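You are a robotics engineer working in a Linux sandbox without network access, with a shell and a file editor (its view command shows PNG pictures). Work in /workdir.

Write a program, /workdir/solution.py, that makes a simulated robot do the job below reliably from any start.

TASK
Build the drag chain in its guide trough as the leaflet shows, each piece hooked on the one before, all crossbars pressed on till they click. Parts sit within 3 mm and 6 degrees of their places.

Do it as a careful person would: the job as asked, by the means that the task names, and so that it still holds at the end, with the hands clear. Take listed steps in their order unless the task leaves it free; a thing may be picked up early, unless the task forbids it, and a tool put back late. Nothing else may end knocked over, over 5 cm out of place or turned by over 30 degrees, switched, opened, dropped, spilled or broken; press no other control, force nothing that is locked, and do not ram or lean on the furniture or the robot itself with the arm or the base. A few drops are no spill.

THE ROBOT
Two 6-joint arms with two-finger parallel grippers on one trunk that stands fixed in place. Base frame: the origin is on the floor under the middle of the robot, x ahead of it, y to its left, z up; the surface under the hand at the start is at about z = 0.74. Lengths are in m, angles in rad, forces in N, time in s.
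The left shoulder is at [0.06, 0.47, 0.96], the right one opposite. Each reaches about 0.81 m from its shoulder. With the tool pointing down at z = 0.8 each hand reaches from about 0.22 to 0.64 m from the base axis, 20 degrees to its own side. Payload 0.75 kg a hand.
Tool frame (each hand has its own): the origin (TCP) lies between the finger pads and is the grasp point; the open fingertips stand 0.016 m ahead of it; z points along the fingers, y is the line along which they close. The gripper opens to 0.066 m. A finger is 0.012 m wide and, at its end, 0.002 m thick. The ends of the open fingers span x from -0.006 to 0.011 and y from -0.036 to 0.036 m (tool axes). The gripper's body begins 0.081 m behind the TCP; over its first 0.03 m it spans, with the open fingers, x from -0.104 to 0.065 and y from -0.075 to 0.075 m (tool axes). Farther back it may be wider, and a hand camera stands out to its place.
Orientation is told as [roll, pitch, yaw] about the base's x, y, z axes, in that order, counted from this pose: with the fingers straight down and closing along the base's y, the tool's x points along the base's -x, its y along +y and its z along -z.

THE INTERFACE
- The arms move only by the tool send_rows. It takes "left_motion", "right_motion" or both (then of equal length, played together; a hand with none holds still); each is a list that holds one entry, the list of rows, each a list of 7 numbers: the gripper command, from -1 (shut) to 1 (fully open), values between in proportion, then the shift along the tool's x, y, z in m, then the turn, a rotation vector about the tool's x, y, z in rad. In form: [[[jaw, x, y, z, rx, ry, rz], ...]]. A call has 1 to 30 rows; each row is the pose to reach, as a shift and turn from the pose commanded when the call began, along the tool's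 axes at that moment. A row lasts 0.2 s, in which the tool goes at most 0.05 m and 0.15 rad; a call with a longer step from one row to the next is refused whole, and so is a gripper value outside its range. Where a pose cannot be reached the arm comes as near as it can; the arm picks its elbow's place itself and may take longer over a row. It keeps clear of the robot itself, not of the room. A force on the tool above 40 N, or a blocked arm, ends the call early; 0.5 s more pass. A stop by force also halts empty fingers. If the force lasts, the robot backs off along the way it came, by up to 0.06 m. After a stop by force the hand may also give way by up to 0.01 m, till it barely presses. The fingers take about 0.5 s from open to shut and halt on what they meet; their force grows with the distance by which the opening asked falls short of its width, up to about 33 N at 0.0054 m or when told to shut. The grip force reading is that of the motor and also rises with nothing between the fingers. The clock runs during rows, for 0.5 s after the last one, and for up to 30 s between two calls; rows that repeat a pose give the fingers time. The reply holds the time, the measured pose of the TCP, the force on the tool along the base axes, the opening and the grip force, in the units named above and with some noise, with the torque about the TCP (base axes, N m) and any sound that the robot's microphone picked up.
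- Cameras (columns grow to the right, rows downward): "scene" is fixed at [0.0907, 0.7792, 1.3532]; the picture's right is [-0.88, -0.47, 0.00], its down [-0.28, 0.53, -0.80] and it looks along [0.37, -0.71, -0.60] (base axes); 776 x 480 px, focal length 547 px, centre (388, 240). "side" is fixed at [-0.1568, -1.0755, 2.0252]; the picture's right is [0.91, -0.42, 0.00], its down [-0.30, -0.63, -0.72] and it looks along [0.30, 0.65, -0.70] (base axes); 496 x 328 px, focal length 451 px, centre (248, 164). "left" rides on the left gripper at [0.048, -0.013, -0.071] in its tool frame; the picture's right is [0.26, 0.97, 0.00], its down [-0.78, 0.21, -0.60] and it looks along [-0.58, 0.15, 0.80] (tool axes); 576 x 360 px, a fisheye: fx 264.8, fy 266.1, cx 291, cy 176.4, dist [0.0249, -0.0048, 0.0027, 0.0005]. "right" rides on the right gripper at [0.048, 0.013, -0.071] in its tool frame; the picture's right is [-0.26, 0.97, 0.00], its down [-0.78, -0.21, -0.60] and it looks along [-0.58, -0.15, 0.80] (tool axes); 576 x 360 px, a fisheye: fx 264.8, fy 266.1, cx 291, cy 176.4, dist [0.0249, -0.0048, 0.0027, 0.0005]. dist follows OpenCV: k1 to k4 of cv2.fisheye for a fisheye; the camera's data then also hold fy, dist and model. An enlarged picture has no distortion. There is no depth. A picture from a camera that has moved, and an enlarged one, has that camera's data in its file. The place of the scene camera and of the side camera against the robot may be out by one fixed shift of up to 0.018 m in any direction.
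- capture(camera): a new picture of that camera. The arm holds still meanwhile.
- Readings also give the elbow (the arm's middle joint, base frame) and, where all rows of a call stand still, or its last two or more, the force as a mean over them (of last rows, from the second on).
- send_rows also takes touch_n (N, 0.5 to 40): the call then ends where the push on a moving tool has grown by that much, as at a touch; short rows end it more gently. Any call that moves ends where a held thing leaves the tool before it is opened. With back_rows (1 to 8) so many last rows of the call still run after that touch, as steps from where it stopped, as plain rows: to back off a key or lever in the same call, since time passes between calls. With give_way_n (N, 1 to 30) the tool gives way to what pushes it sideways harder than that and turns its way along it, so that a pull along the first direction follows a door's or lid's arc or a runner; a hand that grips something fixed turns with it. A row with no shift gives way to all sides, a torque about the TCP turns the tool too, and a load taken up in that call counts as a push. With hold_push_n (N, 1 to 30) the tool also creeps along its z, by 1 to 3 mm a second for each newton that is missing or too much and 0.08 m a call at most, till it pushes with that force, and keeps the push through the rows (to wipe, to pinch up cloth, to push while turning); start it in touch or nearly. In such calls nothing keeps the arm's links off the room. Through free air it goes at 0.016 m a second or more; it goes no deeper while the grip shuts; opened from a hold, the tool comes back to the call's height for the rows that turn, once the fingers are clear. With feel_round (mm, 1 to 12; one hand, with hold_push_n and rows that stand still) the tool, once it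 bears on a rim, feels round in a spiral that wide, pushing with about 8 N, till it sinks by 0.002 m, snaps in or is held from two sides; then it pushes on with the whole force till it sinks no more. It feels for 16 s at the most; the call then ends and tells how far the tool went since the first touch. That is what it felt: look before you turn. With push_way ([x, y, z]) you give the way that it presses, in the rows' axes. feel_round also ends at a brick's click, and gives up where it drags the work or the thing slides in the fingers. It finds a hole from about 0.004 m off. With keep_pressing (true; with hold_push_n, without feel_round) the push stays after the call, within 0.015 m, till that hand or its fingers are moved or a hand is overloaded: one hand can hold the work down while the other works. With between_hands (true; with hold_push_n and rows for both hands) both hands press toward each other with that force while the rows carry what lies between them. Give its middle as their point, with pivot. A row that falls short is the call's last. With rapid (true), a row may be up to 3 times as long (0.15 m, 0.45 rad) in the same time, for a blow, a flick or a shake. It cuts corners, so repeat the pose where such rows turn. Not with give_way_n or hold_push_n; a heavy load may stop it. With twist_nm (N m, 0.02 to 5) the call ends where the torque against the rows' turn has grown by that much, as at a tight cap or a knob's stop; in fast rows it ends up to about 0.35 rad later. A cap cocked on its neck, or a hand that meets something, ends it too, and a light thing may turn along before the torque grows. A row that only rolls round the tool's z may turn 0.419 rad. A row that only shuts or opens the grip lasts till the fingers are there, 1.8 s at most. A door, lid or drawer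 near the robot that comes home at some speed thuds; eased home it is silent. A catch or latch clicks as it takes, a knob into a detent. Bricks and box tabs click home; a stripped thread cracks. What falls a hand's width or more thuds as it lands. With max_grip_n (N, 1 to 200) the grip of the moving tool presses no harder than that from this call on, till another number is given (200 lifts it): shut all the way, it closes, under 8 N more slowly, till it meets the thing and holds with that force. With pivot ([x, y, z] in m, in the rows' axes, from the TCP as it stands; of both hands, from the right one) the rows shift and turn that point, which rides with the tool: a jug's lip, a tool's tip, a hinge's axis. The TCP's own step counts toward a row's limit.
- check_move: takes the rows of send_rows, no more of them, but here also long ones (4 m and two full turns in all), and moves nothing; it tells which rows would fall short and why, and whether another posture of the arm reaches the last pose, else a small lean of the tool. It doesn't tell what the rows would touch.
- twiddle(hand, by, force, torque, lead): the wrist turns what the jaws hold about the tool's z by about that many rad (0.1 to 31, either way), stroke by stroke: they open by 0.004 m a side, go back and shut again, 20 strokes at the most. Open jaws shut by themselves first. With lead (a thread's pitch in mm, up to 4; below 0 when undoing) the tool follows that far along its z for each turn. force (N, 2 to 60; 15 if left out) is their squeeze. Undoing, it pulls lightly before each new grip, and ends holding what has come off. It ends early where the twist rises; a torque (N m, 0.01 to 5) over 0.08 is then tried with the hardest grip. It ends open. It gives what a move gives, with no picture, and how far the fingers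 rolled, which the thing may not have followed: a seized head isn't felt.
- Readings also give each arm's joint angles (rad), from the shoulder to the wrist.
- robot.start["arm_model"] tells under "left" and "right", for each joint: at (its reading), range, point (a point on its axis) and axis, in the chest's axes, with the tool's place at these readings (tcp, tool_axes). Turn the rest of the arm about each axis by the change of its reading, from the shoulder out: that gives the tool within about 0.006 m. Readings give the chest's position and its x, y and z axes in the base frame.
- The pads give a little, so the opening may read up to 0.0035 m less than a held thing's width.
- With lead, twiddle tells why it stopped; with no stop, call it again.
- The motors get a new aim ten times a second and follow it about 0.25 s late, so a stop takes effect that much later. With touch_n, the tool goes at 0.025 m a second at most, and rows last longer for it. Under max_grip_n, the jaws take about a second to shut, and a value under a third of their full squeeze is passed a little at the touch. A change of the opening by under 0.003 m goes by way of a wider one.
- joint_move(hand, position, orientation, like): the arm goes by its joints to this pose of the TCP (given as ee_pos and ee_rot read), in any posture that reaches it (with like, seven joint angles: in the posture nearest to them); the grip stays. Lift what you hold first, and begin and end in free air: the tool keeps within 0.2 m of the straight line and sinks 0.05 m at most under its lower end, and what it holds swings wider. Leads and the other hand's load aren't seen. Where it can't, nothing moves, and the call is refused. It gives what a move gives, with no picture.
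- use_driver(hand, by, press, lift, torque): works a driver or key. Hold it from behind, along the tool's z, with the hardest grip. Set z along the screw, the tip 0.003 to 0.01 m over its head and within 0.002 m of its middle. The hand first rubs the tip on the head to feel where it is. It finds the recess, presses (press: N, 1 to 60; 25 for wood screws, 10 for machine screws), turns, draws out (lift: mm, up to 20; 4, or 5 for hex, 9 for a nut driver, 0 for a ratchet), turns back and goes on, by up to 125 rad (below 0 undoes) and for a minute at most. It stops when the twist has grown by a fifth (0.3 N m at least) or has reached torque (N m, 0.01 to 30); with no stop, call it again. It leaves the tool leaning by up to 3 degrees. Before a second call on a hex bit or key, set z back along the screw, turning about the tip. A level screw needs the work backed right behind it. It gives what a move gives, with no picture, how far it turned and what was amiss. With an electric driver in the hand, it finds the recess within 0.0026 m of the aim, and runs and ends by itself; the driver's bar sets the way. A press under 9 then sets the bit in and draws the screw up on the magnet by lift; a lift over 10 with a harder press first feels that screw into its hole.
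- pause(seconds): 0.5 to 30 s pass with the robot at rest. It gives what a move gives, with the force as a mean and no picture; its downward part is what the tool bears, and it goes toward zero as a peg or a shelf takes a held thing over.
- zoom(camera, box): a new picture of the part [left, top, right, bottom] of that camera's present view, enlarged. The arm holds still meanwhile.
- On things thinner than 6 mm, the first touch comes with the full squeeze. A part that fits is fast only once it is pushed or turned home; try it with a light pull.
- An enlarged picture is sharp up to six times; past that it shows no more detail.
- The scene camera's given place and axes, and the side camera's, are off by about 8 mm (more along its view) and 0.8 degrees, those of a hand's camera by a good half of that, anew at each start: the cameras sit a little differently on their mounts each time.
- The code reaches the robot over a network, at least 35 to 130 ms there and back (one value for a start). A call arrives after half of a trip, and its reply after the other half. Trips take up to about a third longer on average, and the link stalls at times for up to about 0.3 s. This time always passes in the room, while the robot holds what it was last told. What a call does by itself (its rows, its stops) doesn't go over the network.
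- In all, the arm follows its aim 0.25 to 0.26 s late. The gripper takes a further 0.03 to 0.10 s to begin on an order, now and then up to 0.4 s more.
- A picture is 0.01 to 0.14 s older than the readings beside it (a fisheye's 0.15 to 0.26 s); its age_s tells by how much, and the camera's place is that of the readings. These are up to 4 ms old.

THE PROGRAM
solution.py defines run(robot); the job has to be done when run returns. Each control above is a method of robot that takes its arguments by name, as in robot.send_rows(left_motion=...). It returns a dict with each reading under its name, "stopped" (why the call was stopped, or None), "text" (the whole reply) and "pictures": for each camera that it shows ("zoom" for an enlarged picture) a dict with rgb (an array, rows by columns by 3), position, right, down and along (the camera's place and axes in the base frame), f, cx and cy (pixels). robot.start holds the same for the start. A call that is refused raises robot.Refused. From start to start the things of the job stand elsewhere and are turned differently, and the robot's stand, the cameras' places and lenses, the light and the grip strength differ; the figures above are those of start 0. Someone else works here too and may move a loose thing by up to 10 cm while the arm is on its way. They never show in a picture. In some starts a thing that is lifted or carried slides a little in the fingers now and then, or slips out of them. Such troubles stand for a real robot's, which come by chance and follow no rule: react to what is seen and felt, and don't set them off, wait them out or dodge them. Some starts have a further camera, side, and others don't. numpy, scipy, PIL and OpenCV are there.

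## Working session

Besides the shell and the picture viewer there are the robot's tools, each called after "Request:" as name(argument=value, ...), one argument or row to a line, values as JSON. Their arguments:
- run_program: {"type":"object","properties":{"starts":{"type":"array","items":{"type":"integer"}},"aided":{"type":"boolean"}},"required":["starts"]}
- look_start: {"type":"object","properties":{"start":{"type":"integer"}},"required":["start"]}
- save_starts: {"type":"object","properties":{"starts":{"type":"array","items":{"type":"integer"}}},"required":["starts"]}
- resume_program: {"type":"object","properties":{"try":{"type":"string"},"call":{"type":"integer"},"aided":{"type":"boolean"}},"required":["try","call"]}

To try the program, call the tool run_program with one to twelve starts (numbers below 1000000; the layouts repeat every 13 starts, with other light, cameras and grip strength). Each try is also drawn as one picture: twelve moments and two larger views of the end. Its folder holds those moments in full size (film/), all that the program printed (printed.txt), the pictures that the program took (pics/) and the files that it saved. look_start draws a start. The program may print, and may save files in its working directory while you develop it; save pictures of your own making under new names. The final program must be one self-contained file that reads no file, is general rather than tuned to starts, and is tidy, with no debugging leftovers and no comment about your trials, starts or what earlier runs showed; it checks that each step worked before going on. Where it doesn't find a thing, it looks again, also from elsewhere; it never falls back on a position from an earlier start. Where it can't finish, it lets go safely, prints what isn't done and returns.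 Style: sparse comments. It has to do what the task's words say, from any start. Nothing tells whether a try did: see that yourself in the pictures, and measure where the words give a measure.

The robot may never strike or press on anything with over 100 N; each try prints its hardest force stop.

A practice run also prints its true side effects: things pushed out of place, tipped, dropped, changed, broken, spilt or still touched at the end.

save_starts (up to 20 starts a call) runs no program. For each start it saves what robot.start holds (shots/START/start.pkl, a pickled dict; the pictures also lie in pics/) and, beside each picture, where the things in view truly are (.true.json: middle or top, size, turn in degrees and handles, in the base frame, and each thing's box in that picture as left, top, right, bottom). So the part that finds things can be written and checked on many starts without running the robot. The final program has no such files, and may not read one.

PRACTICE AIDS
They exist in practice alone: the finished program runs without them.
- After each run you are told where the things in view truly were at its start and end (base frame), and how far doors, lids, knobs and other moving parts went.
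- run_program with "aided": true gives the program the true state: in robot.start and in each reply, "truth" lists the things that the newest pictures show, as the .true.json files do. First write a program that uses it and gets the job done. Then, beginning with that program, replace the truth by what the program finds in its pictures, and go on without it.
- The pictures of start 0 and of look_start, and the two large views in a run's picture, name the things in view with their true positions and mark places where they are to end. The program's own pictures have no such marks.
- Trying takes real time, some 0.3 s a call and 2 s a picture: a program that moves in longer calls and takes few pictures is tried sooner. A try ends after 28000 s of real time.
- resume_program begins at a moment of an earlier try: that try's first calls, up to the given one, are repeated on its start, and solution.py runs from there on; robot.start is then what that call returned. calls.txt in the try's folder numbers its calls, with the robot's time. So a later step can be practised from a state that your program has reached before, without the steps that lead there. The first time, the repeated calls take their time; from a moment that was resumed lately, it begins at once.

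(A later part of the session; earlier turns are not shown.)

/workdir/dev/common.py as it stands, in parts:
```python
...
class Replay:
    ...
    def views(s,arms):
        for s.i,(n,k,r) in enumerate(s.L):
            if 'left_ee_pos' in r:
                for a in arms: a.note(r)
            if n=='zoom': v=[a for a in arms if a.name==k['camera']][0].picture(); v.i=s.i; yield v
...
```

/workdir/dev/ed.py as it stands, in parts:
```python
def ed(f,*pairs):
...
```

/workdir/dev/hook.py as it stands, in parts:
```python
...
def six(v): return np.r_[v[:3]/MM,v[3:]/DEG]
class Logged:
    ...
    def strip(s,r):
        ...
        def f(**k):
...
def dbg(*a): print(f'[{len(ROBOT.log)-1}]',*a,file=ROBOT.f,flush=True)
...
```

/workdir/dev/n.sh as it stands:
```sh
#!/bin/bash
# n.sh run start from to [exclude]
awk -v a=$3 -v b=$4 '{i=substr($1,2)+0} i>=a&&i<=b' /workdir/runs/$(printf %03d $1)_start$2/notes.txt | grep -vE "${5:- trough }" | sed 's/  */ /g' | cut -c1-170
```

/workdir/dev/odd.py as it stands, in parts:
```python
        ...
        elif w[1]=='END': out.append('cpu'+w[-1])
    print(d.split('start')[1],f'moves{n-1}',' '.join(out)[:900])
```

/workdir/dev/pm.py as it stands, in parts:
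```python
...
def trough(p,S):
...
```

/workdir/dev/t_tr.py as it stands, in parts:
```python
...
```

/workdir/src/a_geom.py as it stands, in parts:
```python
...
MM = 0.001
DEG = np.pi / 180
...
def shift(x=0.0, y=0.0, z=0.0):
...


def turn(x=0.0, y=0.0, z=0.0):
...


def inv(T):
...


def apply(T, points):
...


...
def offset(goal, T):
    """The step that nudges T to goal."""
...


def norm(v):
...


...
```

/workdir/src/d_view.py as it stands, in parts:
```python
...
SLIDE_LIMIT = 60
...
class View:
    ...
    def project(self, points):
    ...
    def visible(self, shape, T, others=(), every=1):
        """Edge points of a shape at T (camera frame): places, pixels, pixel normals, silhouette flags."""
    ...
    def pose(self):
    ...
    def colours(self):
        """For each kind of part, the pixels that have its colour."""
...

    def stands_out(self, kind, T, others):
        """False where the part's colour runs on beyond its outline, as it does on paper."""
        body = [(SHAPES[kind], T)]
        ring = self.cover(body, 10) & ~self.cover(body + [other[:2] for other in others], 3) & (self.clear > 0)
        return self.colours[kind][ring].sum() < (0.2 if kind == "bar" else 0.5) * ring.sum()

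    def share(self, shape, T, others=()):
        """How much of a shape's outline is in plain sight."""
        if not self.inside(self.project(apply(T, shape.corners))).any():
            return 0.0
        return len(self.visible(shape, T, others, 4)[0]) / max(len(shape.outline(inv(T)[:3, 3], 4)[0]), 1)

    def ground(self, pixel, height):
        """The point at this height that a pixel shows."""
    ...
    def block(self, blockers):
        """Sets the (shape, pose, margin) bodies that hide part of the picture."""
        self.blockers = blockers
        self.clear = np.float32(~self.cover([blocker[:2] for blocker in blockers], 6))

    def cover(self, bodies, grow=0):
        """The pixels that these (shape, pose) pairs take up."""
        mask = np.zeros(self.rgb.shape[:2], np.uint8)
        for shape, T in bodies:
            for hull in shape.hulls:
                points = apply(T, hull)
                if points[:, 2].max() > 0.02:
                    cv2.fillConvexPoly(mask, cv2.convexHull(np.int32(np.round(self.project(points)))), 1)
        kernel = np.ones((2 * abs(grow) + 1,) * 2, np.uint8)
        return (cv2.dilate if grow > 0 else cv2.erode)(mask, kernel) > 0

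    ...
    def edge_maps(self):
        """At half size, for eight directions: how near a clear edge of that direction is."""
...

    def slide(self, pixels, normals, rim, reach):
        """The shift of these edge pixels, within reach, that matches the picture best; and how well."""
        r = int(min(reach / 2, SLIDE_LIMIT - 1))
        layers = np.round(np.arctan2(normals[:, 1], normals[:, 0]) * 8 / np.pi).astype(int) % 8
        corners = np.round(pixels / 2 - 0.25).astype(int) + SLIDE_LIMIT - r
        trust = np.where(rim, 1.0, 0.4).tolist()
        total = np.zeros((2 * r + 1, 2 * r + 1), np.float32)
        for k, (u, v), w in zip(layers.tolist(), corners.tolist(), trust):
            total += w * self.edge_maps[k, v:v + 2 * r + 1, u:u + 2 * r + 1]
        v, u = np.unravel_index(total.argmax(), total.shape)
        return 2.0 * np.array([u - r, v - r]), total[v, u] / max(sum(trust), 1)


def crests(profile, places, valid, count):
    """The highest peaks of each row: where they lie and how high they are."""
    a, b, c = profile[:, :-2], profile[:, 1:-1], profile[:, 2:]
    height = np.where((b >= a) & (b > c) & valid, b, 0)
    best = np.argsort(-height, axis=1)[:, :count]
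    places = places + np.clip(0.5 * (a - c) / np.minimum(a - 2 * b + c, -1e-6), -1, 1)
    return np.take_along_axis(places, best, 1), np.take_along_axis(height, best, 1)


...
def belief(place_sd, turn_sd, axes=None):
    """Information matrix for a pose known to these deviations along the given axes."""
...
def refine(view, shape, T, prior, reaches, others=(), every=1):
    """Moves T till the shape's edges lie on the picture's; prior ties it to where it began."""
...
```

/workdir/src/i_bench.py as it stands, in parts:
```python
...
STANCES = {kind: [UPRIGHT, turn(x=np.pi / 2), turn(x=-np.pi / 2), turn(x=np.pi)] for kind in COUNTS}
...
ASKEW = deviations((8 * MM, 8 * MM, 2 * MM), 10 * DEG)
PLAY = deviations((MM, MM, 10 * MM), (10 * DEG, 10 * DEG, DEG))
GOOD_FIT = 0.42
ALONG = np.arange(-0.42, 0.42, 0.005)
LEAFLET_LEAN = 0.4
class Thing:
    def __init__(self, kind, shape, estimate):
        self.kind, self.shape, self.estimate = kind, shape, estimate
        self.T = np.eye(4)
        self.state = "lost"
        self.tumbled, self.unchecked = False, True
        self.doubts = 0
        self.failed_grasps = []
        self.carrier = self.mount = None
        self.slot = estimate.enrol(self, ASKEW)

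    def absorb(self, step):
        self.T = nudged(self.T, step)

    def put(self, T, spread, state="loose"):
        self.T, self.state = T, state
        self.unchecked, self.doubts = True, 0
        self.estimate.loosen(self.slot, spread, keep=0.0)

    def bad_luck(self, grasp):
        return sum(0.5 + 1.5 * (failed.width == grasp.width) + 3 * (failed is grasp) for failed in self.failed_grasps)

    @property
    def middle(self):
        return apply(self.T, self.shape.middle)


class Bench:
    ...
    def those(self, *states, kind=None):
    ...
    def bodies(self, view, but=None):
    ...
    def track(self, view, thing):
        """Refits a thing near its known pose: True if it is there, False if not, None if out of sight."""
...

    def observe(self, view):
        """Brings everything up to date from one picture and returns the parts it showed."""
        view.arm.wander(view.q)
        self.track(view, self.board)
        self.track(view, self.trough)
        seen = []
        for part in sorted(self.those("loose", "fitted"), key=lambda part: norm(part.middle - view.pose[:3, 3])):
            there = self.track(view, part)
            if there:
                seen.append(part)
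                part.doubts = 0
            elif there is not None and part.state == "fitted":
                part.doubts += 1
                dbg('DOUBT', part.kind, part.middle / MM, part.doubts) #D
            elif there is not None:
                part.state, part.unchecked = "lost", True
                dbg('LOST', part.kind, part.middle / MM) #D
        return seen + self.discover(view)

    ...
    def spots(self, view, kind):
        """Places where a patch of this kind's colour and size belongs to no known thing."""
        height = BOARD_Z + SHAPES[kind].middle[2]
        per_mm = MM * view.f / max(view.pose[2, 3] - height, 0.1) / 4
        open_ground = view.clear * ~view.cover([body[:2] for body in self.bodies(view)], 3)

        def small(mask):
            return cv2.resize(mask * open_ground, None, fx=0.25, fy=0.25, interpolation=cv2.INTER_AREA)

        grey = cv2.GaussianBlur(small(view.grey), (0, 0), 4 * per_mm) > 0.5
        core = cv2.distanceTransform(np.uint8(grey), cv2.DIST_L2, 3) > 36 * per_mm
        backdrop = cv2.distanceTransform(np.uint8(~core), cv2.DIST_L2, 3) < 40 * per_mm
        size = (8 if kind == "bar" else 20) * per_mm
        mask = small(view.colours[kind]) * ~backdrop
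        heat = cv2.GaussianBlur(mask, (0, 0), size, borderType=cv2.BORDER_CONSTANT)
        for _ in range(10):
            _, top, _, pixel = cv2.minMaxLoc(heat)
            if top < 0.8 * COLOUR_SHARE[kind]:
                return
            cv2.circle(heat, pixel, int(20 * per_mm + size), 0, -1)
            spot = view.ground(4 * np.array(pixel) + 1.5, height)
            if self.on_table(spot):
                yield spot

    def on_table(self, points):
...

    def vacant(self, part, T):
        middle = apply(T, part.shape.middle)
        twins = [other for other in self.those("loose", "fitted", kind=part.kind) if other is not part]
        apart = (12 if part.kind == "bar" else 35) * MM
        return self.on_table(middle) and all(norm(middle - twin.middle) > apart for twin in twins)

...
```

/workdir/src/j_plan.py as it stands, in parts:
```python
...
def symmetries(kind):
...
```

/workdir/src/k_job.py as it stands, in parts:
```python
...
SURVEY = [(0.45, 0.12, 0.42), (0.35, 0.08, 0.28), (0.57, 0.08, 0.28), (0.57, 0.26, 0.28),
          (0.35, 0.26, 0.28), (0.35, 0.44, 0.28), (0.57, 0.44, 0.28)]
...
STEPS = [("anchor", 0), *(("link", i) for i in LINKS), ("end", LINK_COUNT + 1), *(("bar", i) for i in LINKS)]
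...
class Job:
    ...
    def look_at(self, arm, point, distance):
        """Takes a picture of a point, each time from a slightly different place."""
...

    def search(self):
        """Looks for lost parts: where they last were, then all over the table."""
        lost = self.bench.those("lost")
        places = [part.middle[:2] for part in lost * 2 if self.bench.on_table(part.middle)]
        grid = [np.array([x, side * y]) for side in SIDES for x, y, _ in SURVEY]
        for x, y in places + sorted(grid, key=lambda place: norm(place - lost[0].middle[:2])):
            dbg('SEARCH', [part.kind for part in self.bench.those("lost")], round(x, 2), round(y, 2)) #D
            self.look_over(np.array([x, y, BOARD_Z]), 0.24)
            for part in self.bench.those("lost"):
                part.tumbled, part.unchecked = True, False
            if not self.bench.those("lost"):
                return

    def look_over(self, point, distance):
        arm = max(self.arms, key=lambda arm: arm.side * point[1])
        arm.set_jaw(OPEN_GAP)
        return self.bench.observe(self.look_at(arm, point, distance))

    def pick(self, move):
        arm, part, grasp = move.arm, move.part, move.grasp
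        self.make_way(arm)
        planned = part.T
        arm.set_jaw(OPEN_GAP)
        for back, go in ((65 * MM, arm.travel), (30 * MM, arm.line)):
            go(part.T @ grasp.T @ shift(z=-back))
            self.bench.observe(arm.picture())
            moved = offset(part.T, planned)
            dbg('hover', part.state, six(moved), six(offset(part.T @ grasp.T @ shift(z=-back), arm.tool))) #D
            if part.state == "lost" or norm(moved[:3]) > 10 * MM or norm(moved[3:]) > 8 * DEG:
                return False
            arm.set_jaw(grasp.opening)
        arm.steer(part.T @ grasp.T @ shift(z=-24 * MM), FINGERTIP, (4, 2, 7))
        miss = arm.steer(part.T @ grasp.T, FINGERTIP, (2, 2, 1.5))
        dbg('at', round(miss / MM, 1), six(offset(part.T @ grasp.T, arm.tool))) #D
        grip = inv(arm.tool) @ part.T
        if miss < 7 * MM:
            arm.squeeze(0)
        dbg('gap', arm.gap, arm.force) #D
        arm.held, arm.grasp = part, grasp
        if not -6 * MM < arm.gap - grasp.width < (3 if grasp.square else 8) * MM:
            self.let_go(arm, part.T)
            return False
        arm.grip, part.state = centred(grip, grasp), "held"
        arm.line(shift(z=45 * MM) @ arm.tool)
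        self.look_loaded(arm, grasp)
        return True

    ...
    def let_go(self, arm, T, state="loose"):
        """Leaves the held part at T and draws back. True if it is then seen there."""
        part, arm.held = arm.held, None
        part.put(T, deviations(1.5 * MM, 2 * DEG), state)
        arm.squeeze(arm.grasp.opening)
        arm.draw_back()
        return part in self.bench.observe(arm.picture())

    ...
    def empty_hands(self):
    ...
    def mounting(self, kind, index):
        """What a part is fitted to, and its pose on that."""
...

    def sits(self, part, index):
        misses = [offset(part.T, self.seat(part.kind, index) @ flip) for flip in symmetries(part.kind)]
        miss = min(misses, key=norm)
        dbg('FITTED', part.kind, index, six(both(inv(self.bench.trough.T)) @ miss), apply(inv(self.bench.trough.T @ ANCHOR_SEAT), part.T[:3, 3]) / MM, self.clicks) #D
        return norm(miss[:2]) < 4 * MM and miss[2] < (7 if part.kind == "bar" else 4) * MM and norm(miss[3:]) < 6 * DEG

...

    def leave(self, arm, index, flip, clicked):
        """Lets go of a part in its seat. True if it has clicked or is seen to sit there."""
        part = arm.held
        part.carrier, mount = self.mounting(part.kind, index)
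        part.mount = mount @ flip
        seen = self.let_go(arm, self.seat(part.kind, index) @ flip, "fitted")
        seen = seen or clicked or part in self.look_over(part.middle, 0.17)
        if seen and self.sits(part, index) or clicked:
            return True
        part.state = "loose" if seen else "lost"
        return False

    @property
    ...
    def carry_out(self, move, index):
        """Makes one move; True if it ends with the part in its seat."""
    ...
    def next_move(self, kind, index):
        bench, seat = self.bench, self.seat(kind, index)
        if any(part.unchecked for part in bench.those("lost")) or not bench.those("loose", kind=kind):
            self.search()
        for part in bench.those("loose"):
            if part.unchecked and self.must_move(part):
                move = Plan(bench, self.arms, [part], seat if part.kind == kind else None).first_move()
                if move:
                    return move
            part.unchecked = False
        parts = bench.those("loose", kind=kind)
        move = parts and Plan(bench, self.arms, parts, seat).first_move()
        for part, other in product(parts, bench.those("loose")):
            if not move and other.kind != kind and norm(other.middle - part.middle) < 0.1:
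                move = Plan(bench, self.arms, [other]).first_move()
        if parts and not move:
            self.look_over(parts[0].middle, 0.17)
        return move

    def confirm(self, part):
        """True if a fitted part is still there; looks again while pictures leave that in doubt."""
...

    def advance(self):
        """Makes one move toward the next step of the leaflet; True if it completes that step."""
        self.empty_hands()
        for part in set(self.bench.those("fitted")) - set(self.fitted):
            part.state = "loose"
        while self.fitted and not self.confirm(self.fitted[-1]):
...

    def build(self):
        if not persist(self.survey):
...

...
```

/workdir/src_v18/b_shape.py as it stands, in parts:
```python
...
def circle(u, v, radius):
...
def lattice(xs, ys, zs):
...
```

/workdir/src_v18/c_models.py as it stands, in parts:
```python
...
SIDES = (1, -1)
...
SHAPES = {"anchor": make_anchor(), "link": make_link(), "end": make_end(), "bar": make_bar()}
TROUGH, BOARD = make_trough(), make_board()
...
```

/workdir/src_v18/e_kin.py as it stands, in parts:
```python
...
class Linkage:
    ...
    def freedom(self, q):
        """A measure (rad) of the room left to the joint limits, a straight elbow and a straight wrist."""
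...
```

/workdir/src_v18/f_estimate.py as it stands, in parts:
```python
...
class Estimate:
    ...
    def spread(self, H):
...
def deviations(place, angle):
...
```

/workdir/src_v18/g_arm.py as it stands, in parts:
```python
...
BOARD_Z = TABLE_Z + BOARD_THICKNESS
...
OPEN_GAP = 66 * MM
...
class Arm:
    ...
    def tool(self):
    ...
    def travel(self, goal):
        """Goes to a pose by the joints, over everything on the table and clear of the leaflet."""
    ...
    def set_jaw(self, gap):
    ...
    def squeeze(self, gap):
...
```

Request:
run_program(
  starts=[149,153],
  aided=true,
)

```text
start 149: the program ran to its end; ended at 908 s after 635 calls; force stops 0; side effects: none; picture: runs/019_start149/film.png
truly, at the start (base frame, m): blue anchor bracket middle [0.532, -0.024, 0.767], turned -87.0 degrees; orange end bracket middle [0.559, -0.118, 0.767], turned -175.0 degrees; loose chain link middle [0.301, 0.152, 0.767], turned 159.0 degrees; loose chain link middle [0.425, 0.2, 0.767], turned -95.0 degrees; loose chain link middle [0.557, 0.233, 0.767], turned -27.0 degrees; loose chain link middle [0.301, -0.458, 0.767], turned -7.0 degrees; loose chain link middle [0.282, -0.29, 0.767], turned -82.0 degrees; loose chain link middle [0.587, -0.438, 0.764], turned -8.0 degrees; white crossbar middle [0.42, 0.28, 0.755], turned -124.0 degrees; white crossbar middle [0.501, 0.065, 0.76], turned -12.0 degrees; white crossbar middle [0.316, -0.002, 0.76], turned -25.0 degrees; white crossbar middle [0.509, -0.364, 0.76], turned -11.0 degrees; white crossbar middle [0.376, -0.235, 0.76], turned -176.0 degrees; white crossbar middle [0.37, -0.468, 0.76], turned 10.0 degrees; guide trough middle [0.432, -0.115, 0.76], turned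 -90.0 degrees; chain kit board middle [0.42, -0.115, 0.745], turned -90.0 degrees
truly, at the end (base frame, m): blue anchor bracket middle [0.432, 0.059, 0.773], turned -90.0 degrees; orange end bracket middle [0.433, -0.291, 0.773], turned -90.0 degrees; loose chain link middle [0.433, -0.191, 0.773], turned -90.0 degrees; loose chain link middle [0.432, 0.007, 0.773], turned -90.0 degrees; loose chain link middle [0.433, -0.241, 0.773], turned -90.0 degrees; loose chain link middle [0.432, -0.042, 0.773], turned -90.0 degrees; loose chain link middle [0.432, -0.142, 0.773], turned -90.0 degrees; loose chain link middle [0.432, -0.092, 0.773], turned -90.0 degrees; white crossbar middle [0.432, 0.007, 0.782], turned 90.0 degrees; white crossbar middle [0.433, -0.241, 0.782], turned 90.0 degrees; white crossbar middle [0.432, -0.042, 0.782], turned 90.0 degrees; white crossbar middle [0.432, -0.092, 0.782], turned 89.0 degrees; white crossbar middle [0.433, -0.191, 0.782], turned -90.0 degrees; white crossbar middle [0.432, -0.142, 0.782], turned 89.0 degrees; green wiping cloth middle [0.408, 0.468, 0.759], its own corners [[0.383, 0.537, 0.741], [0.32, 0.457, 0.759], [0.358, 0.43, 0.759], [0.471, 0.55, 0.741]], 28% lying open; yellow wiping cloth middle [0.642, 0.464, 0.756], its own corners [[0.552, 0.446, 0.752], [0.587, 0.372, 0.741], [0.685, 0.382, 0.742], [0.669, 0.564, 0.741]], 36% lying open
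The chain is built and every crossbar has clicked.

start 153: the program ran to its end; ended at 940 s after 645 calls; force stops 0; side effects: none; picture: runs/019_start153/film.png
truly, at the start (base frame, m): blue anchor bracket middle [0.591, 0.21, 0.767], turned -173.0 degrees; orange end bracket middle [0.633, 0.0, 0.765], turned 85.0 degrees; loose chain link middle [0.582, 0.313, 0.767], turned -11.0 degrees; loose chain link middle [0.386, 0.234, 0.767], turned 8.0 degrees; loose chain link middle [0.543, 0.436, 0.765], turned -60.0 degrees; loose chain link middle [0.381, -0.233, 0.767], turned 64.0 degrees; loose chain link middle [0.583, -0.163, 0.767], turned -81.0 degrees; loose chain link middle [0.48, -0.366, 0.764], turned 90.0 degrees; white crossbar middle [0.627, 0.136, 0.755], turned -68.0 degrees; white crossbar middle [0.318, 0.341, 0.76], turned -162.0 degrees; white crossbar middle [0.396, -0.091, 0.76], turned 129.0 degrees; white crossbar middle [0.381, -0.026, 0.76], turned -87.0 degrees; white crossbar middle [0.315, -0.374, 0.747], turned 74.0 degrees; white crossbar middle [0.315, -0.231, 0.757], turned -163.0 degrees; guide trough middle [0.482, 0.035, 0.76], turned -90.0 degrees; chain kit board middle [0.47, 0.035, 0.745], turned -90.0 degrees
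truly, at the end (base frame, m): blue anchor bracket middle [0.481, 0.208, 0.773], turned -90.0 degrees; orange end bracket middle [0.481, -0.145, 0.773], turned -90.0 degrees; loose chain link middle [0.481, 0.106, 0.773], turned -90.0 degrees; loose chain link middle [0.481, 0.156, 0.773], turned -90.0 degrees; loose chain link middle [0.481, 0.055, 0.773], turned -90.0 degrees; loose chain link middle [0.481, -0.045, 0.773], turned -90.0 degrees; loose chain link middle [0.481, -0.095, 0.773], turned -90.0 degrees; loose chain link middle [0.481, 0.005, 0.773], turned -90.0 degrees; white crossbar middle [0.481, -0.045, 0.782], turned -90.0 degrees; white crossbar middle [0.318, 0.341, 0.76], turned -162.0 degrees; white crossbar middle [0.481, 0.106, 0.782], turned -90.0 degrees; white crossbar middle [0.481, 0.156, 0.782], turned -91.0 degrees; white crossbar middle [0.481, 0.005, 0.782], turned 89.0 degrees; white crossbar middle [0.481, 0.055, 0.782], turned -90.0 degrees; green wiping cloth middle [0.458, 0.618, 0.759], its own corners [[0.433, 0.687, 0.741], [0.37, 0.607, 0.759], [0.408, 0.58, 0.759], [0.521, 0.7, 0.741]], 28% lying open; short black tube middle [0.589, -0.58, 0.802], turned -90.0 degrees
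Not done: crossbar 6 is not in its place
```

```bash
cd /workdir && python3 dev/odd.py 19 | sed -E 's/( [0-9]+:SEARCH){4,}/ SEARCH*/g'; grep -h "firm\|STRETCH" runs/019_*/notes.txt | sed 's/  */ /g' | cut -c1-70; grep "bar" runs/019_start153/notes.txt | grep -E "found|LOST|MOVE" | cut -c1-110; tail -5 runs/019_start153/notes.txt
```

```text
149 moves19 0.81 0.9 0.59 199:stirs5x2 S-1.0 cpu55
153 moves22 0.86 0.92 0.72 33:LOST-bar 198:LOST-bar 274:slid(3,-5,1°) 439:doubt-bar1 441:doubt-bar2 449:LOST-bar 449:SEARCH 499:slid(4,-2,11°) 542bar:FAILED 557:LOST-bar 557:SEARCH 554bar:FAILED 563:LOST-bar 563:SEARCH 559bar:FAILED 577:slid(2,2,-8°) 618:doubt-bar1 618:doubt-bar1 cpu69
[79] firm anchor [-0.1 -0.0 -0.0 0.0 -0.1 0.1]
[113] firm link [-0.1 0.1 0.3 -0.3 0.1 -0.1]
[148] firm link [-0.4 -0.1 0.3 0.0 -0.4 -0.1]
[196] firm link [-0.3 -0.1 0.2 0.1 -0.4 0.1]
[228] firm link [-0.0 -0.0 0.1 0.4 0.0 0.2]
[283] firm link [-0.0 0.1 0.2 -0.0 0.1 0.1]
[334] firm link [0.1 0.1 -0.0 0.2 0.3 0.1]
[370] firm end [-0.2 0.1 0.0 -0.2 -0.3 -0.1]
[634] STRETCH [0.1 -0.1 -0.2 -0.5 -0.7 -0.6 -1.0 -0.5]
[59] firm anchor [0.1 -0.1 -0.0 0.2 -0.1 0.1]
[92] firm link [-0.0 -0.0 0.2 0.2 0.2 0.0]
[125] firm link [-0.1 0.0 0.2 0.2 0.1 0.1]
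[159] firm link [0.1 0.0 0.1 -0.3 -0.1 0.1]
[192] firm link [0.0 -0.1 0.0 0.2 0.3 0.0]
[226] firm link [-0.0 -0.2 0.1 0.7 0.0 0.1]
[259] firm link [-0.2 -0.1 0.0 0.3 -0.2 -0.0]
[315] firm end [-0.3 -0.1 -0.0 0.1 -0.3 -0.1]
[33] found bar [382.4 -25.3 760.5] 0.55
[33] found bar [397.7 -91.1 760.4] 0.54
[33] found bar [319.9 -227.7 752.5] 0.68
[33] found bar [314.2 -376.4 747.3] 0.71
[33] found bar [628.2 136.7 761.6] 0.71
[33] LOST bar [628.2 136.1 764.5]
[33] found bar [628.8 135.6 756.7] 0.48
[33] found bar [326.1 383.3 753.5] 0.71
[198] LOST bar [318.8 -229.8 753.8]
[198] found bar [316.2 -229.7 754.3] 0.75
[318] MOVE bar 1 left 2.0 [382.3 -25.5 760.8] [ 0  0 13] w13 f[-0.0 -0.0 -90.0] p10 y0 r0
[350] MOVE bar 2 right 3.3 [397.1 -90.7 760.9] [ 0  0 13] w13 f[-0.0 -0.0 -90.0] p-10 y0 r0
[371] MOVE bar 2 left 0.1 [344.5 6.6 760.8] [ 0  0 13] w13 f[-0.0 -0.0 -90.0] p0 y0 r0
[405] MOVE bar 3 right 5.2 [316.9 -230.0 754.9] [ 0  0 13] w13 f[0.0 0.0 90.0] p10 y0 r0
[425] MOVE bar 3 left 1.0 [352.1 -29.8 762.0] [ 0  0 13] w13 f[0.0 0.0 90.0] p-20 y0 r0
[449] LOST bar [629.9 135.8 756.2]
[452] found bar [629.9 135.3 760.3] 0.78
[452] MOVE bar 3 left 2.9 [368.2 52.4 763.0] [ 0  0 13] w13 f[-0.0 -0.0 -90.0] p10 y0 r0
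[486] MOVE bar 4 right 11.9 [314.2 -375.4 745.4] [-1.0 0.0 15.0] w56 f[0.0 0.0 180.0] p-45 y0 r0
[507] MOVE bar 4 left 3.5 [379.9 -55.5 761.5] [ 0  0 13] w13 f[-0.0 -0.0 -90.0] p30 y0 r0
[542] MOVE bar 5 left 9.6 [327.0 387.1 748.8] [ 0  0 13] w13 f[0.0 0.0 90.0] p10 y-15 r0
[554] MOVE bar 5 left 15.2 [629.8 135.6 761.4] [ 0  0 13] w13 f[-0.0 -0.0 -90.0] p-50 y-15 r-15
[557] LOST bar [629.8 135.6 761.4]
[559] found bar [630.1 135.1 760.6] 0.74
[559] MOVE bar 5 left 15.3 [629.9 135.1 761.9] [ 0  0 13] w13 f[-0.0 -0.0 -90.0] p-50 y-15 r0
[563] LOST bar [630.3 135.4 759.7]
[566] found bar [630.3 134.9 759.8] 0.78
[566] MOVE bar 5 left 18.0 [630.2 134.9 760.8] [ 0  0 13] w13 f[-0.0 -0.0 -90.0] p-50 y0 r-15
[586] MOVE bar 5 right 1.1 [368.7 6.8 762.3] [ 0  0 13] w13 f[0.0 0.0 90.0] p20 y0 r0
[645] FITTED bar 2 [-0.0 0.0 1.2 0.3 0.2 0.1] [99.7 -0.6 16.2] 5
[645] FITTED bar 3 [0.6 -0.1 1.1 0.5 -4.9 -0.2] [150.4 -0.8 16.1] 5
[645] FITTED bar 4 [0.1 -0.2 1.5 0.9 -3.0 -0.1] [200.1 -1.0 16.5] 5
[645] FITTED bar 5 [0.8 -0.5 1.2 -1.0 0.4 -0.2] [250.2 -1.1 16.2] 5
[645] END cpu 69
```

```bash
cd /workdir && dev/n.sh 19 153 542 556 sink; dev/n.sh 19 153 618 644 sink; python3 dev/t_tr.py 19_153 545 547 553 630 557 441 0.55
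```

```text
[542] FITTED bar 4 [0.9 -0.6 1.6 1.2 -3.4 -0.0] [200.2 -1.3 16.6] 4
[542] MOVE bar 5 left 9.6 [327.0 387.1 748.8] [ 0 0 13] w13 f[0.0 0.0 90.0] p10 y-15 r0
[544] hover loose [0.5 -0.1 -0.9 -0.0 -1.7 0.2] [0.3 1.5 -5.8 1.3 -1.6 0.4]
[546] hover loose [0.8 -0.2 -1.4 -0.2 -3.0 0.2] [0.8 1.0 -1.9 -0.0 -1.6 -0.5]
[550] at 2.9 [0.4 -1.5 -2.3 -0.3 -1.6 -0.3]
[551] gap 0.0 [-2.3 1.3 13.0]
[554] MOVE bar 5 left 15.2 [629.8 135.6 761.4] [ 0 0 13] w13 f[-0.0 -0.0 -90.0] p-50 y-15 r-15
[618] DOUBT bar [482.2 8.2 783.0] 1
[618] DOUBT bar [482.5 58.1 782.6] 1
[618] FITTED bar 5 [0.8 -0.5 1.2 -1.0 0.4 -0.2] [250.2 -1.1 16.2] 5
545 ['board 0.71/0.71', 'bar 0.55/0.50']
547 ['board 0.61/0.61', 'bar 0.50/0.45']
553 ['board 0.61/0.61', 'bar 0.50/0.45']
630 ['board 0.71/0.71', 'bar 0.68/0.63']
557 ['board 0.63/0.63', 'bar 0.32/0.24']
441 ['bar 0.70/0.65', 'trough 0.43/0.43', 'link 0.60/0.62', 'bar 0.27/0.22', 'link 0.65/0.73', 'link 0.58/0.66', 'link 0.64/0.72']
```

View /workdir/pics/m0.png

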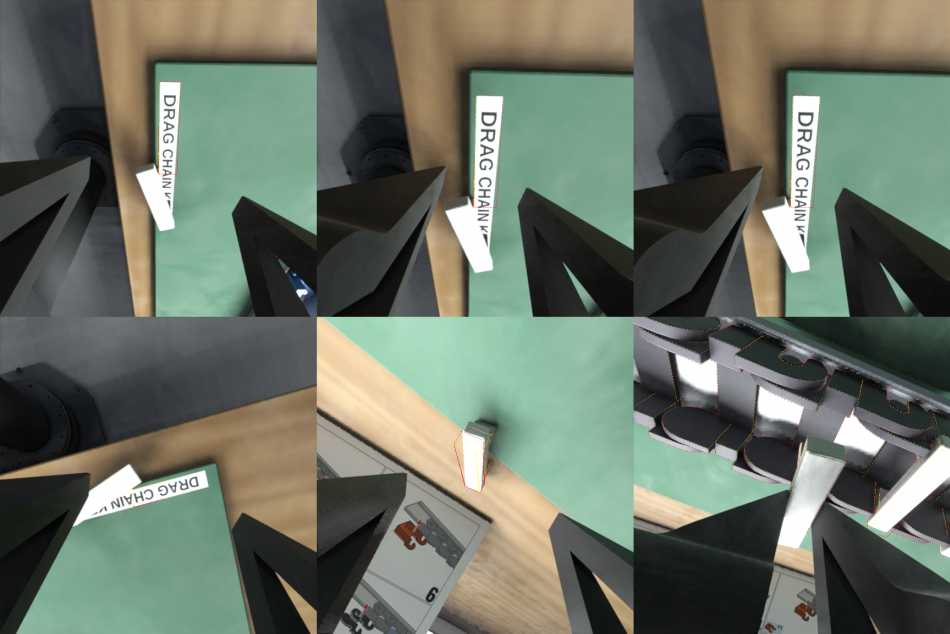

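```bash
cd /workdir && cat > dev/drops.py <<'E'
import glob,re,pickle,sys,numpy as np
for d in sorted(glob.glob(f'/workdir/runs/{sys.argv[1]}_start*')):
    try: N=[re.sub(' +',' ',l.strip()) for l in open(d+'/notes.txt')]
    except: continue
    L=None
    for i,l in enumerate(N):
        if 'STOPPED' in l and 'held' in l:
            L=L or pickle.load(open(d+'/log.pkl','rb'))
            c=int(l.split()[0].strip('[]')); mv=[x for x in N[:i] if 'MOVE' in x][-1]; g=int([x for x in N[:i] if '] gap' in x][-1].split()[0].strip('[]'))
            w=mv.split(); f=[x for x in N[i:] if 'found '+w[2] in x]
            print(d[-12:],w[2],re.findall(r'\[.*?\]',mv)[1],'+%d calls %.1fs'%(c-g,L[c][2]['time_s']-L[g][2]['time_s']),np.round(L[c][2][w[4]+'_ee_pos'],3),'->',f[0] if f else None,c)
E
python3 dev/drops.py '01[0-9]'
```

```text
014_start108 link [664.1 -292.8 760.2] +1 calls 2.6s [ 0.65  -0.29   0.809] -> [242] found link [652.5 -278.9 762.7] 0.65 240
014_start108 end [587.7 -148.5 767.9] +1 calls 2.4s [ 0.582 -0.152  0.823] -> [309] found end [587.5 -143.9 767.5] 0.75 307
016_start103 link [368.1 -162.7 778.0] +8 calls 13.2s [ 0.506 -0.316  0.822] -> [406] found link [436.3 -349.6 778.0] 0.49 403
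017_start111 link [375.3 434.8 765.4] +1 calls 2.2s [0.376 0.433 0.828] -> [110] found link [371.5 433.7 766.1] 0.59 108
017_start114 end [374.0 36.4 768.7] +3 calls 4.2s [0.381 0.015 0.881] -> [289] found end [375.5 33.4 767.2] 0.78 285
017_start115 bar [635.7 -315.1 756.7] +3 calls 4.5s [ 0.618 -0.31   0.877] -> [611] found bar [629.8 -313.7 757.9] 0.81 609
018_start139 link [671.3 -304.3 759.2] +1 calls 2.6s [ 0.662 -0.307  0.813] -> [228] found link [672.7 -276.6 757.5] 0.7 226
018_start150 link [543.4 433.7 766.9] +3 calls 4.6s [0.554 0.365 0.882] -> [134] found link [458.5 395.2 767.1] 0.64 132
018_start150 bar [317.9 217.8 761.2] +1 calls 2.2s [0.32  0.214 0.825] -> [377] found bar [318.0 218.3 760.6] 0.8 375
018_start151 link [661.7 -370.2 762.5] +1 calls 2.4s [ 0.647 -0.364  0.819] -> [241] found link [650.9 -358.8 764.9] 0.67 239
018_start151 link [429.8 -408.8 766.6] +3 calls 3.8s [ 0.475 -0.328  0.868] -> [275] found link [465.2 -385.1 766.9] 0.69 273
```

```bash
cd /workdir && cat > /tmp/e.py <<'E'
exec(open('/workdir/dev/ed.py').read())
ed('d_view.py',
'''    def slide(self, pixels''','''    def mute(self, bodies):
        """Takes the edges of known bodies out of the edge maps."""
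        for body in bodies:
            _, pixels, normals, _ = self.visible(*body[:2], [other for other in bodies if other is not body])
            for k, centre in zip(directions(normals), np.int32(pixels / 2) + SLIDE_LIMIT):
                cv2.circle(self.edge_maps[k], centre, 3, 0, -1)

    def slide(self, pixels''',
'''        layers = np.round(np.arctan2(normals[:, 1], normals[:, 0]) * 8 / np.pi).astype(int) % 8
''','',
'zip(layers.tolist(), corners','zip(directions(normals), corners',
'''def crests(''','''def directions(normals):
    return (np.round(np.arctan2(normals[:, 1], normals[:, 0]) * 8 / np.pi).astype(int) % 8).tolist()


def crests(''',
('    def stands_out(','    def share('),
'''    def stands_out(self, kind, T, others):
        """False where the part's colour runs on beyond its outline, as on paper, or where it is the board's label."""
        body = [(SHAPES[kind], T)]
        ring = self.cover(body, 10) & ~self.cover(body + others, 3) & (self.clear > 0)
        label = self.cover([other for other in others if other[0] is BOARD], 4)[self.cover(body)]
        return self.colours[kind][ring].sum() <= (0.2 if kind == "bar" else 0.5) * ring.sum() and label.mean() < 0.7

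''',
'self.cover([blocker[:2] for blocker in blockers], 6)','self.cover(blockers, 6)',
'"""The pixels that these (shape, pose) pairs take up."""','"""The pixels that these bodies take up."""',
'for shape, T in bodies:','for shape, T, *_ in bodies:')
ed('i_bench.py',
'PLAY = dev','PLACED = deviations(1.5 * MM, 1.5 * DEG)\nPLAY = dev',
'GOOD_FIT = 0.42\n','GOOD_FIT, CLEAR_FIT = 0.42, 0.55\n',
'view.cover([body[:2] for body in self.bodies(view)], 3)','view.cover(self.bodies(view), 3)',
'''    def observe(self, view):''','''    def refit(self, view, part, starts, spread):
        """Tries a part from these poses, and puts it where it clearly matches, if anywhere."""
        back, others = inv(view.pose), self.bodies(view, part)
        prior = belief(spread[:3], spread[3:], back)
        fits = [refine(view, part.shape, back @ start, prior, (16, 10, 6, 3), others, every=2) for start in starts]
        for merit, T in sorted(((view.merit(part.kind, fit), fit.T) for fit in fits), key=first, reverse=True):
            if (merit > CLEAR_FIT and view.share(part.shape, T, others) > 0.6
                    and self.vacant(part, view.pose @ T) and view.stands_out(part.kind, T, others)):
                dbg('refit', part.kind, part.state, round(merit, 2), apply(view.pose @ T, part.shape.middle) / MM, six(offset(view.pose @ T, part.T))) #D
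                part.put(view.pose @ T, spread, "fitted" if part.state == "fitted" else "loose")
                return self.track(view, part)
        return False

    def recover(self, view, part):
        """Gives a part that doesn't match a second chance: from its seat, or tipped a little."""
        if part.state == "fitted":
            return self.refit(view, part, [part.carrier.T @ part.mount], PLACED)
        tips = [turn(x, y) for x, y in product((0, -15 * DEG, 15 * DEG), repeat=2)]
        return self.refit(view, part, [pose(part.middle) @ tip @ pose(-part.middle) @ part.T for tip in tips], ASKEW)

    def observe(self, view):''',
'''            if there:
                seen.append(part)''','''            if there or there is not None and self.recover(view, part):
                seen.append(part)''',
'''    def vacant(self, part, T):''','''    def rummage(self, view, part, spot):
        """Searches for a part that lies any way up on top of other things."""
        shape, back, stances = part.shape, inv(view.pose), STANCES[part.kind]
        chance = np.random.default_rng(0)
        pixel = view.project(apply(back, spot))
        view.mute(self.bodies(view))
        rough = []
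        for i in range(4000):
            stance = turn(*chance.normal(0, 18 * DEG, 2)) @ turn(z=chance.uniform(0, 2 * np.pi)) @ stances[i % len(stances)]
            stance, height = stance @ pose(-shape.middle), BOARD_Z + chance.uniform(15, 58) * MM
            _, pixels, normals, rim = view.visible(shape, back @ pose(view.ground(pixel, height)) @ stance, every=4)
            if len(pixels) > 40:
                slip, score = view.slide(pixels, normals, rim, 2 * SLIDE_LIMIT)
                rough.append((score, pose(view.ground(pixel + slip, height)) @ stance))
        self.rough = sorted(rough, key=first)[-60:] #D
        return self.refit(view, part, [T for _, T in sorted(rough, key=first)[-60:]], deviations(10 * MM, 10 * DEG))

    def vacant(self, part, T):''',
'else 35) * MM','else 24) * MM')
ed('k_job.py',
('    def search(self):','    def pick('),
'''    def search(self):
        """Looks for lost parts: where they last were, then all over the table."""
        lost = self.bench.those("lost")
        places = [part.middle[:2] for part in lost * 2 if self.bench.on_table(part.middle)]
        grid = [np.array([x, side * y]) for side in SIDES for x, y, _ in SURVEY]
        for x, y in places + sorted(grid, key=lambda place: norm(place - lost[0].middle[:2])):
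            dbg('SEARCH', [part.kind for part in self.bench.those("lost")], round(x, 2), round(y, 2)) #D
            self.look_over(np.array([x, y, BOARD_Z]), 0.24)
            for part in self.bench.those("lost"):
                part.tumbled, part.unchecked = True, False
            if not self.bench.those("lost"):
                return
        for part in self.bench.those("lost"):
            self.search_trough(part)

    def search_trough(self, part):
        places = [*apply(self.bench.trough.T, lattice(range(-200, 201, 80), (0,), (35,)))]
        places += [np.r_[part.middle[:2], places[0][2]]] * bool(self.bench.on_table(part.middle))
        for place in sorted(places, key=lambda place: norm(place - part.middle)):
            if part.state == "lost":
                view = self.view_of(place, 0.22)
                self.bench.observe(view)
                dbg('RUMMAGE', part.kind, place / MM) #D
                if part.state == "lost" and self.bench.rummage(view, part, place):
                    self.look_over(part.middle, 0.16)

    def view_of(self, point, distance):
        arm = max(self.arms, key=lambda arm: arm.side * point[1])
        arm.set_jaw(OPEN_GAP)
        return self.look_at(arm, point, distance)

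    def look_over(self, point, distance):
        return self.bench.observe(self.view_of(point, distance))

''',
'self.let_go(arm, part.T)\n','self.let_go(arm, part.T, "lost")\n',
'part.put(T, deviations(1.5 * MM, 2 * DEG), state)','part.put(T, PLACED, state)',
('    def leave(self','    @property\n    def clicks'),
'''    def leave(self, arm, index, flip, clicked):
        """Lets go of a part in its seat. True if it has clicked or is seen to sit there."""
        part = arm.held
        part.T = self.seat(part.kind, index) @ flip
        self.mount(part, index)
        seen = self.let_go(arm, part.T, "fitted") or clicked or part in self.look_over(part.middle, 0.17)
        if seen and self.sits(part, index) or clicked:
            return True
        part.state, part.tumbled = "loose" if seen else "lost", True
        return False

''',
('    def sits(self','        dbg(\'FITTED'),
'''    def flip(self, part, index):
        return min(symmetries(part.kind), key=lambda flip: norm(offset(part.T, self.seat(part.kind, index) @ flip)))

    def mount(self, part, index):
        part.carrier, mount = self.mounting(part.kind, index)
        part.mount, part.state = mount @ self.flip(part, index), "fitted"

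    def sits(self, part, index):
        miss = offset(part.T, self.seat(part.kind, index) @ self.flip(part, index))
''',
"        dbg('FITTED'","        norm(miss[:3]) > .02 or dbg('FITTED'",
'''        if any(part.unchecked for part in bench.those("lost")) or not bench.those("loose", kind=kind):
            self.search()
''','',
('    def advance(self):','    def build('),
'''    def take_stock(self):
        """Finds what has gone astray and goes back over steps that have come undone."""
        bench = self.bench
        for part in set(bench.those("fitted")) - set(self.fitted):
            part.state = "loose"
        kind, _ = STEPS[len(self.fitted)]
        if any(part.unchecked for part in bench.those("lost")) or not bench.those("loose", kind=kind):
            self.search()
        while self.fitted and not self.confirm(self.fitted[-1]):
            part = self.fitted.pop()
            part.put(part.T, ASKEW, "lost")
            self.search()

    def advance(self):
        """Makes one move toward the next step of the leaflet; True if it completes that step."""
        self.empty_hands()
        self.take_stock()
        kind, index = STEPS[len(self.fitted)]
        part = next((part for part in self.bench.those("loose", kind=kind) if self.sits(part, index)), None)
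        if part is None:
            move = self.next_move(kind, index)
            if not move or not self.carry_out(move, index):
                return False
            part = move.part
        self.mount(part, index)
        self.fitted.append(part)
        return True

''',
'''            self.look_over(parts[0].middle, 0.17)
''','''            parts[0].put(parts[0].T, ASKEW, "lost")
''')
E
python3 /tmp/e.py
cat > dev/dropper.py <<'E'
_fit=Job.fit; _done=set()
def fit(self,arm,index):
    step=len(self.fitted); rg=np.random.default_rng(int(abs(ROBOT.start['left_ee_pos'][0])*1e4)+step)
    if step in _done or step not in DROPS: return _fit(self,arm,index)
    _done.add(step); part=arm.held
    seat=self.seat(part.kind,index); flip=max(symmetries(part.kind),key=lambda f:arm.freedom(seat@f@inv(arm.grip)))
    for _ in range(50):
        T=seat@shift(rg.uniform(-.07,.04),rg.uniform(-.035,.035),.07)@turn(z=rg.uniform(-1,1))@flip@inv(arm.grip)
        if arm.freedom(T)>.3: break
    arm.travel(T); dbg('TESTDROP',part.kind,apply(arm.tool@arm.grip,part.shape.middle)/MM)
    part.put(arm.tool@arm.grip,ASKEW,'lost'); part.tumbled,arm.held=True,None
    arm.squeeze(OPEN_GAP); self.view_of(np.r_[part.middle[:2],BOARD_Z],.3)
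    for t in ROBOT.truth or []:
        if abs(t['centre'][0]-self.bench.trough.T[0,3])<.09 and part.kind in t['name'] and abs(abs(t.get('turn_deg',t.get('turn',0)))-90)>2: dbg('TRUE',t['name'],np.array(t['centre'])/MM)
    raise Mishap
Job.fit=fit
_search=Job.search; _n=[0,0]
def search(self):
    if _n[0]!=len(self.fitted): _n[:]=len(self.fitted),0
    _n[1]+=1
    if _n[1]>3: raise KeyError('stuck')
    _search(self)
Job.search=search
E
python3 -c "
import json,glob; d=json.load(open(glob.glob('/workdir/shots/0/pics/*.true.json')[0])); print([v for v in d.values() if isinstance(v,list)][0][0])"
python3 dev/build.py hook dropper 'DROPS=(2,4,6,7,9,11)'
```

```text
{'name': 'blue anchor bracket', 'centre': [0.542, 0.108, 0.767], 'size': [0.087, 0.056, 0.034], 'yaw': -52.0, 'tilt': 0, 'foot_top_z': [0.75, 0.784], 'box': [265, 140, 289, 157]}
```

```bash
cd /workdir && python3 - <<'E'
exec(open('/workdir/dev/ed.py').read())
ed('k_job.py','self.let_go(arm, part.T, "lost")','self.let_go(arm, part.T, "lost" if arm.gap < MM else "loose")')
s=open('dev/dropper.py').read()
s=s.replace("abs(abs(t.get('turn_deg',t.get('turn',0)))-90)>2: dbg('TRUE',t['name'],np.array(t['centre'])/MM)","(abs(abs(t['yaw'])-90)>2 or t['tilt']>2): dbg('TRUE',t['name'],np.array(t['centre'])/MM,t['yaw'],t['tilt'])")
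open('dev/dropper.py','w').write(s)
s=open('dev/odd.py').read()
s=s.replace("' '.join(out)[:900]","re.sub(r'( \\d+:SEARCH){3,}',lambda m:f' SEARCH*{m[0].count(\":\")}',' '.join(out))[:900]").replace("('SEARCH',","('RUMMAGE','TESTDROP','refit','SEARCH',")
open('dev/odd.py','w').write(s)
E
python3 dev/build.py hook dropper 'DROPS=(2,4,6,7,9,11)'
```

```text
(no output)
```

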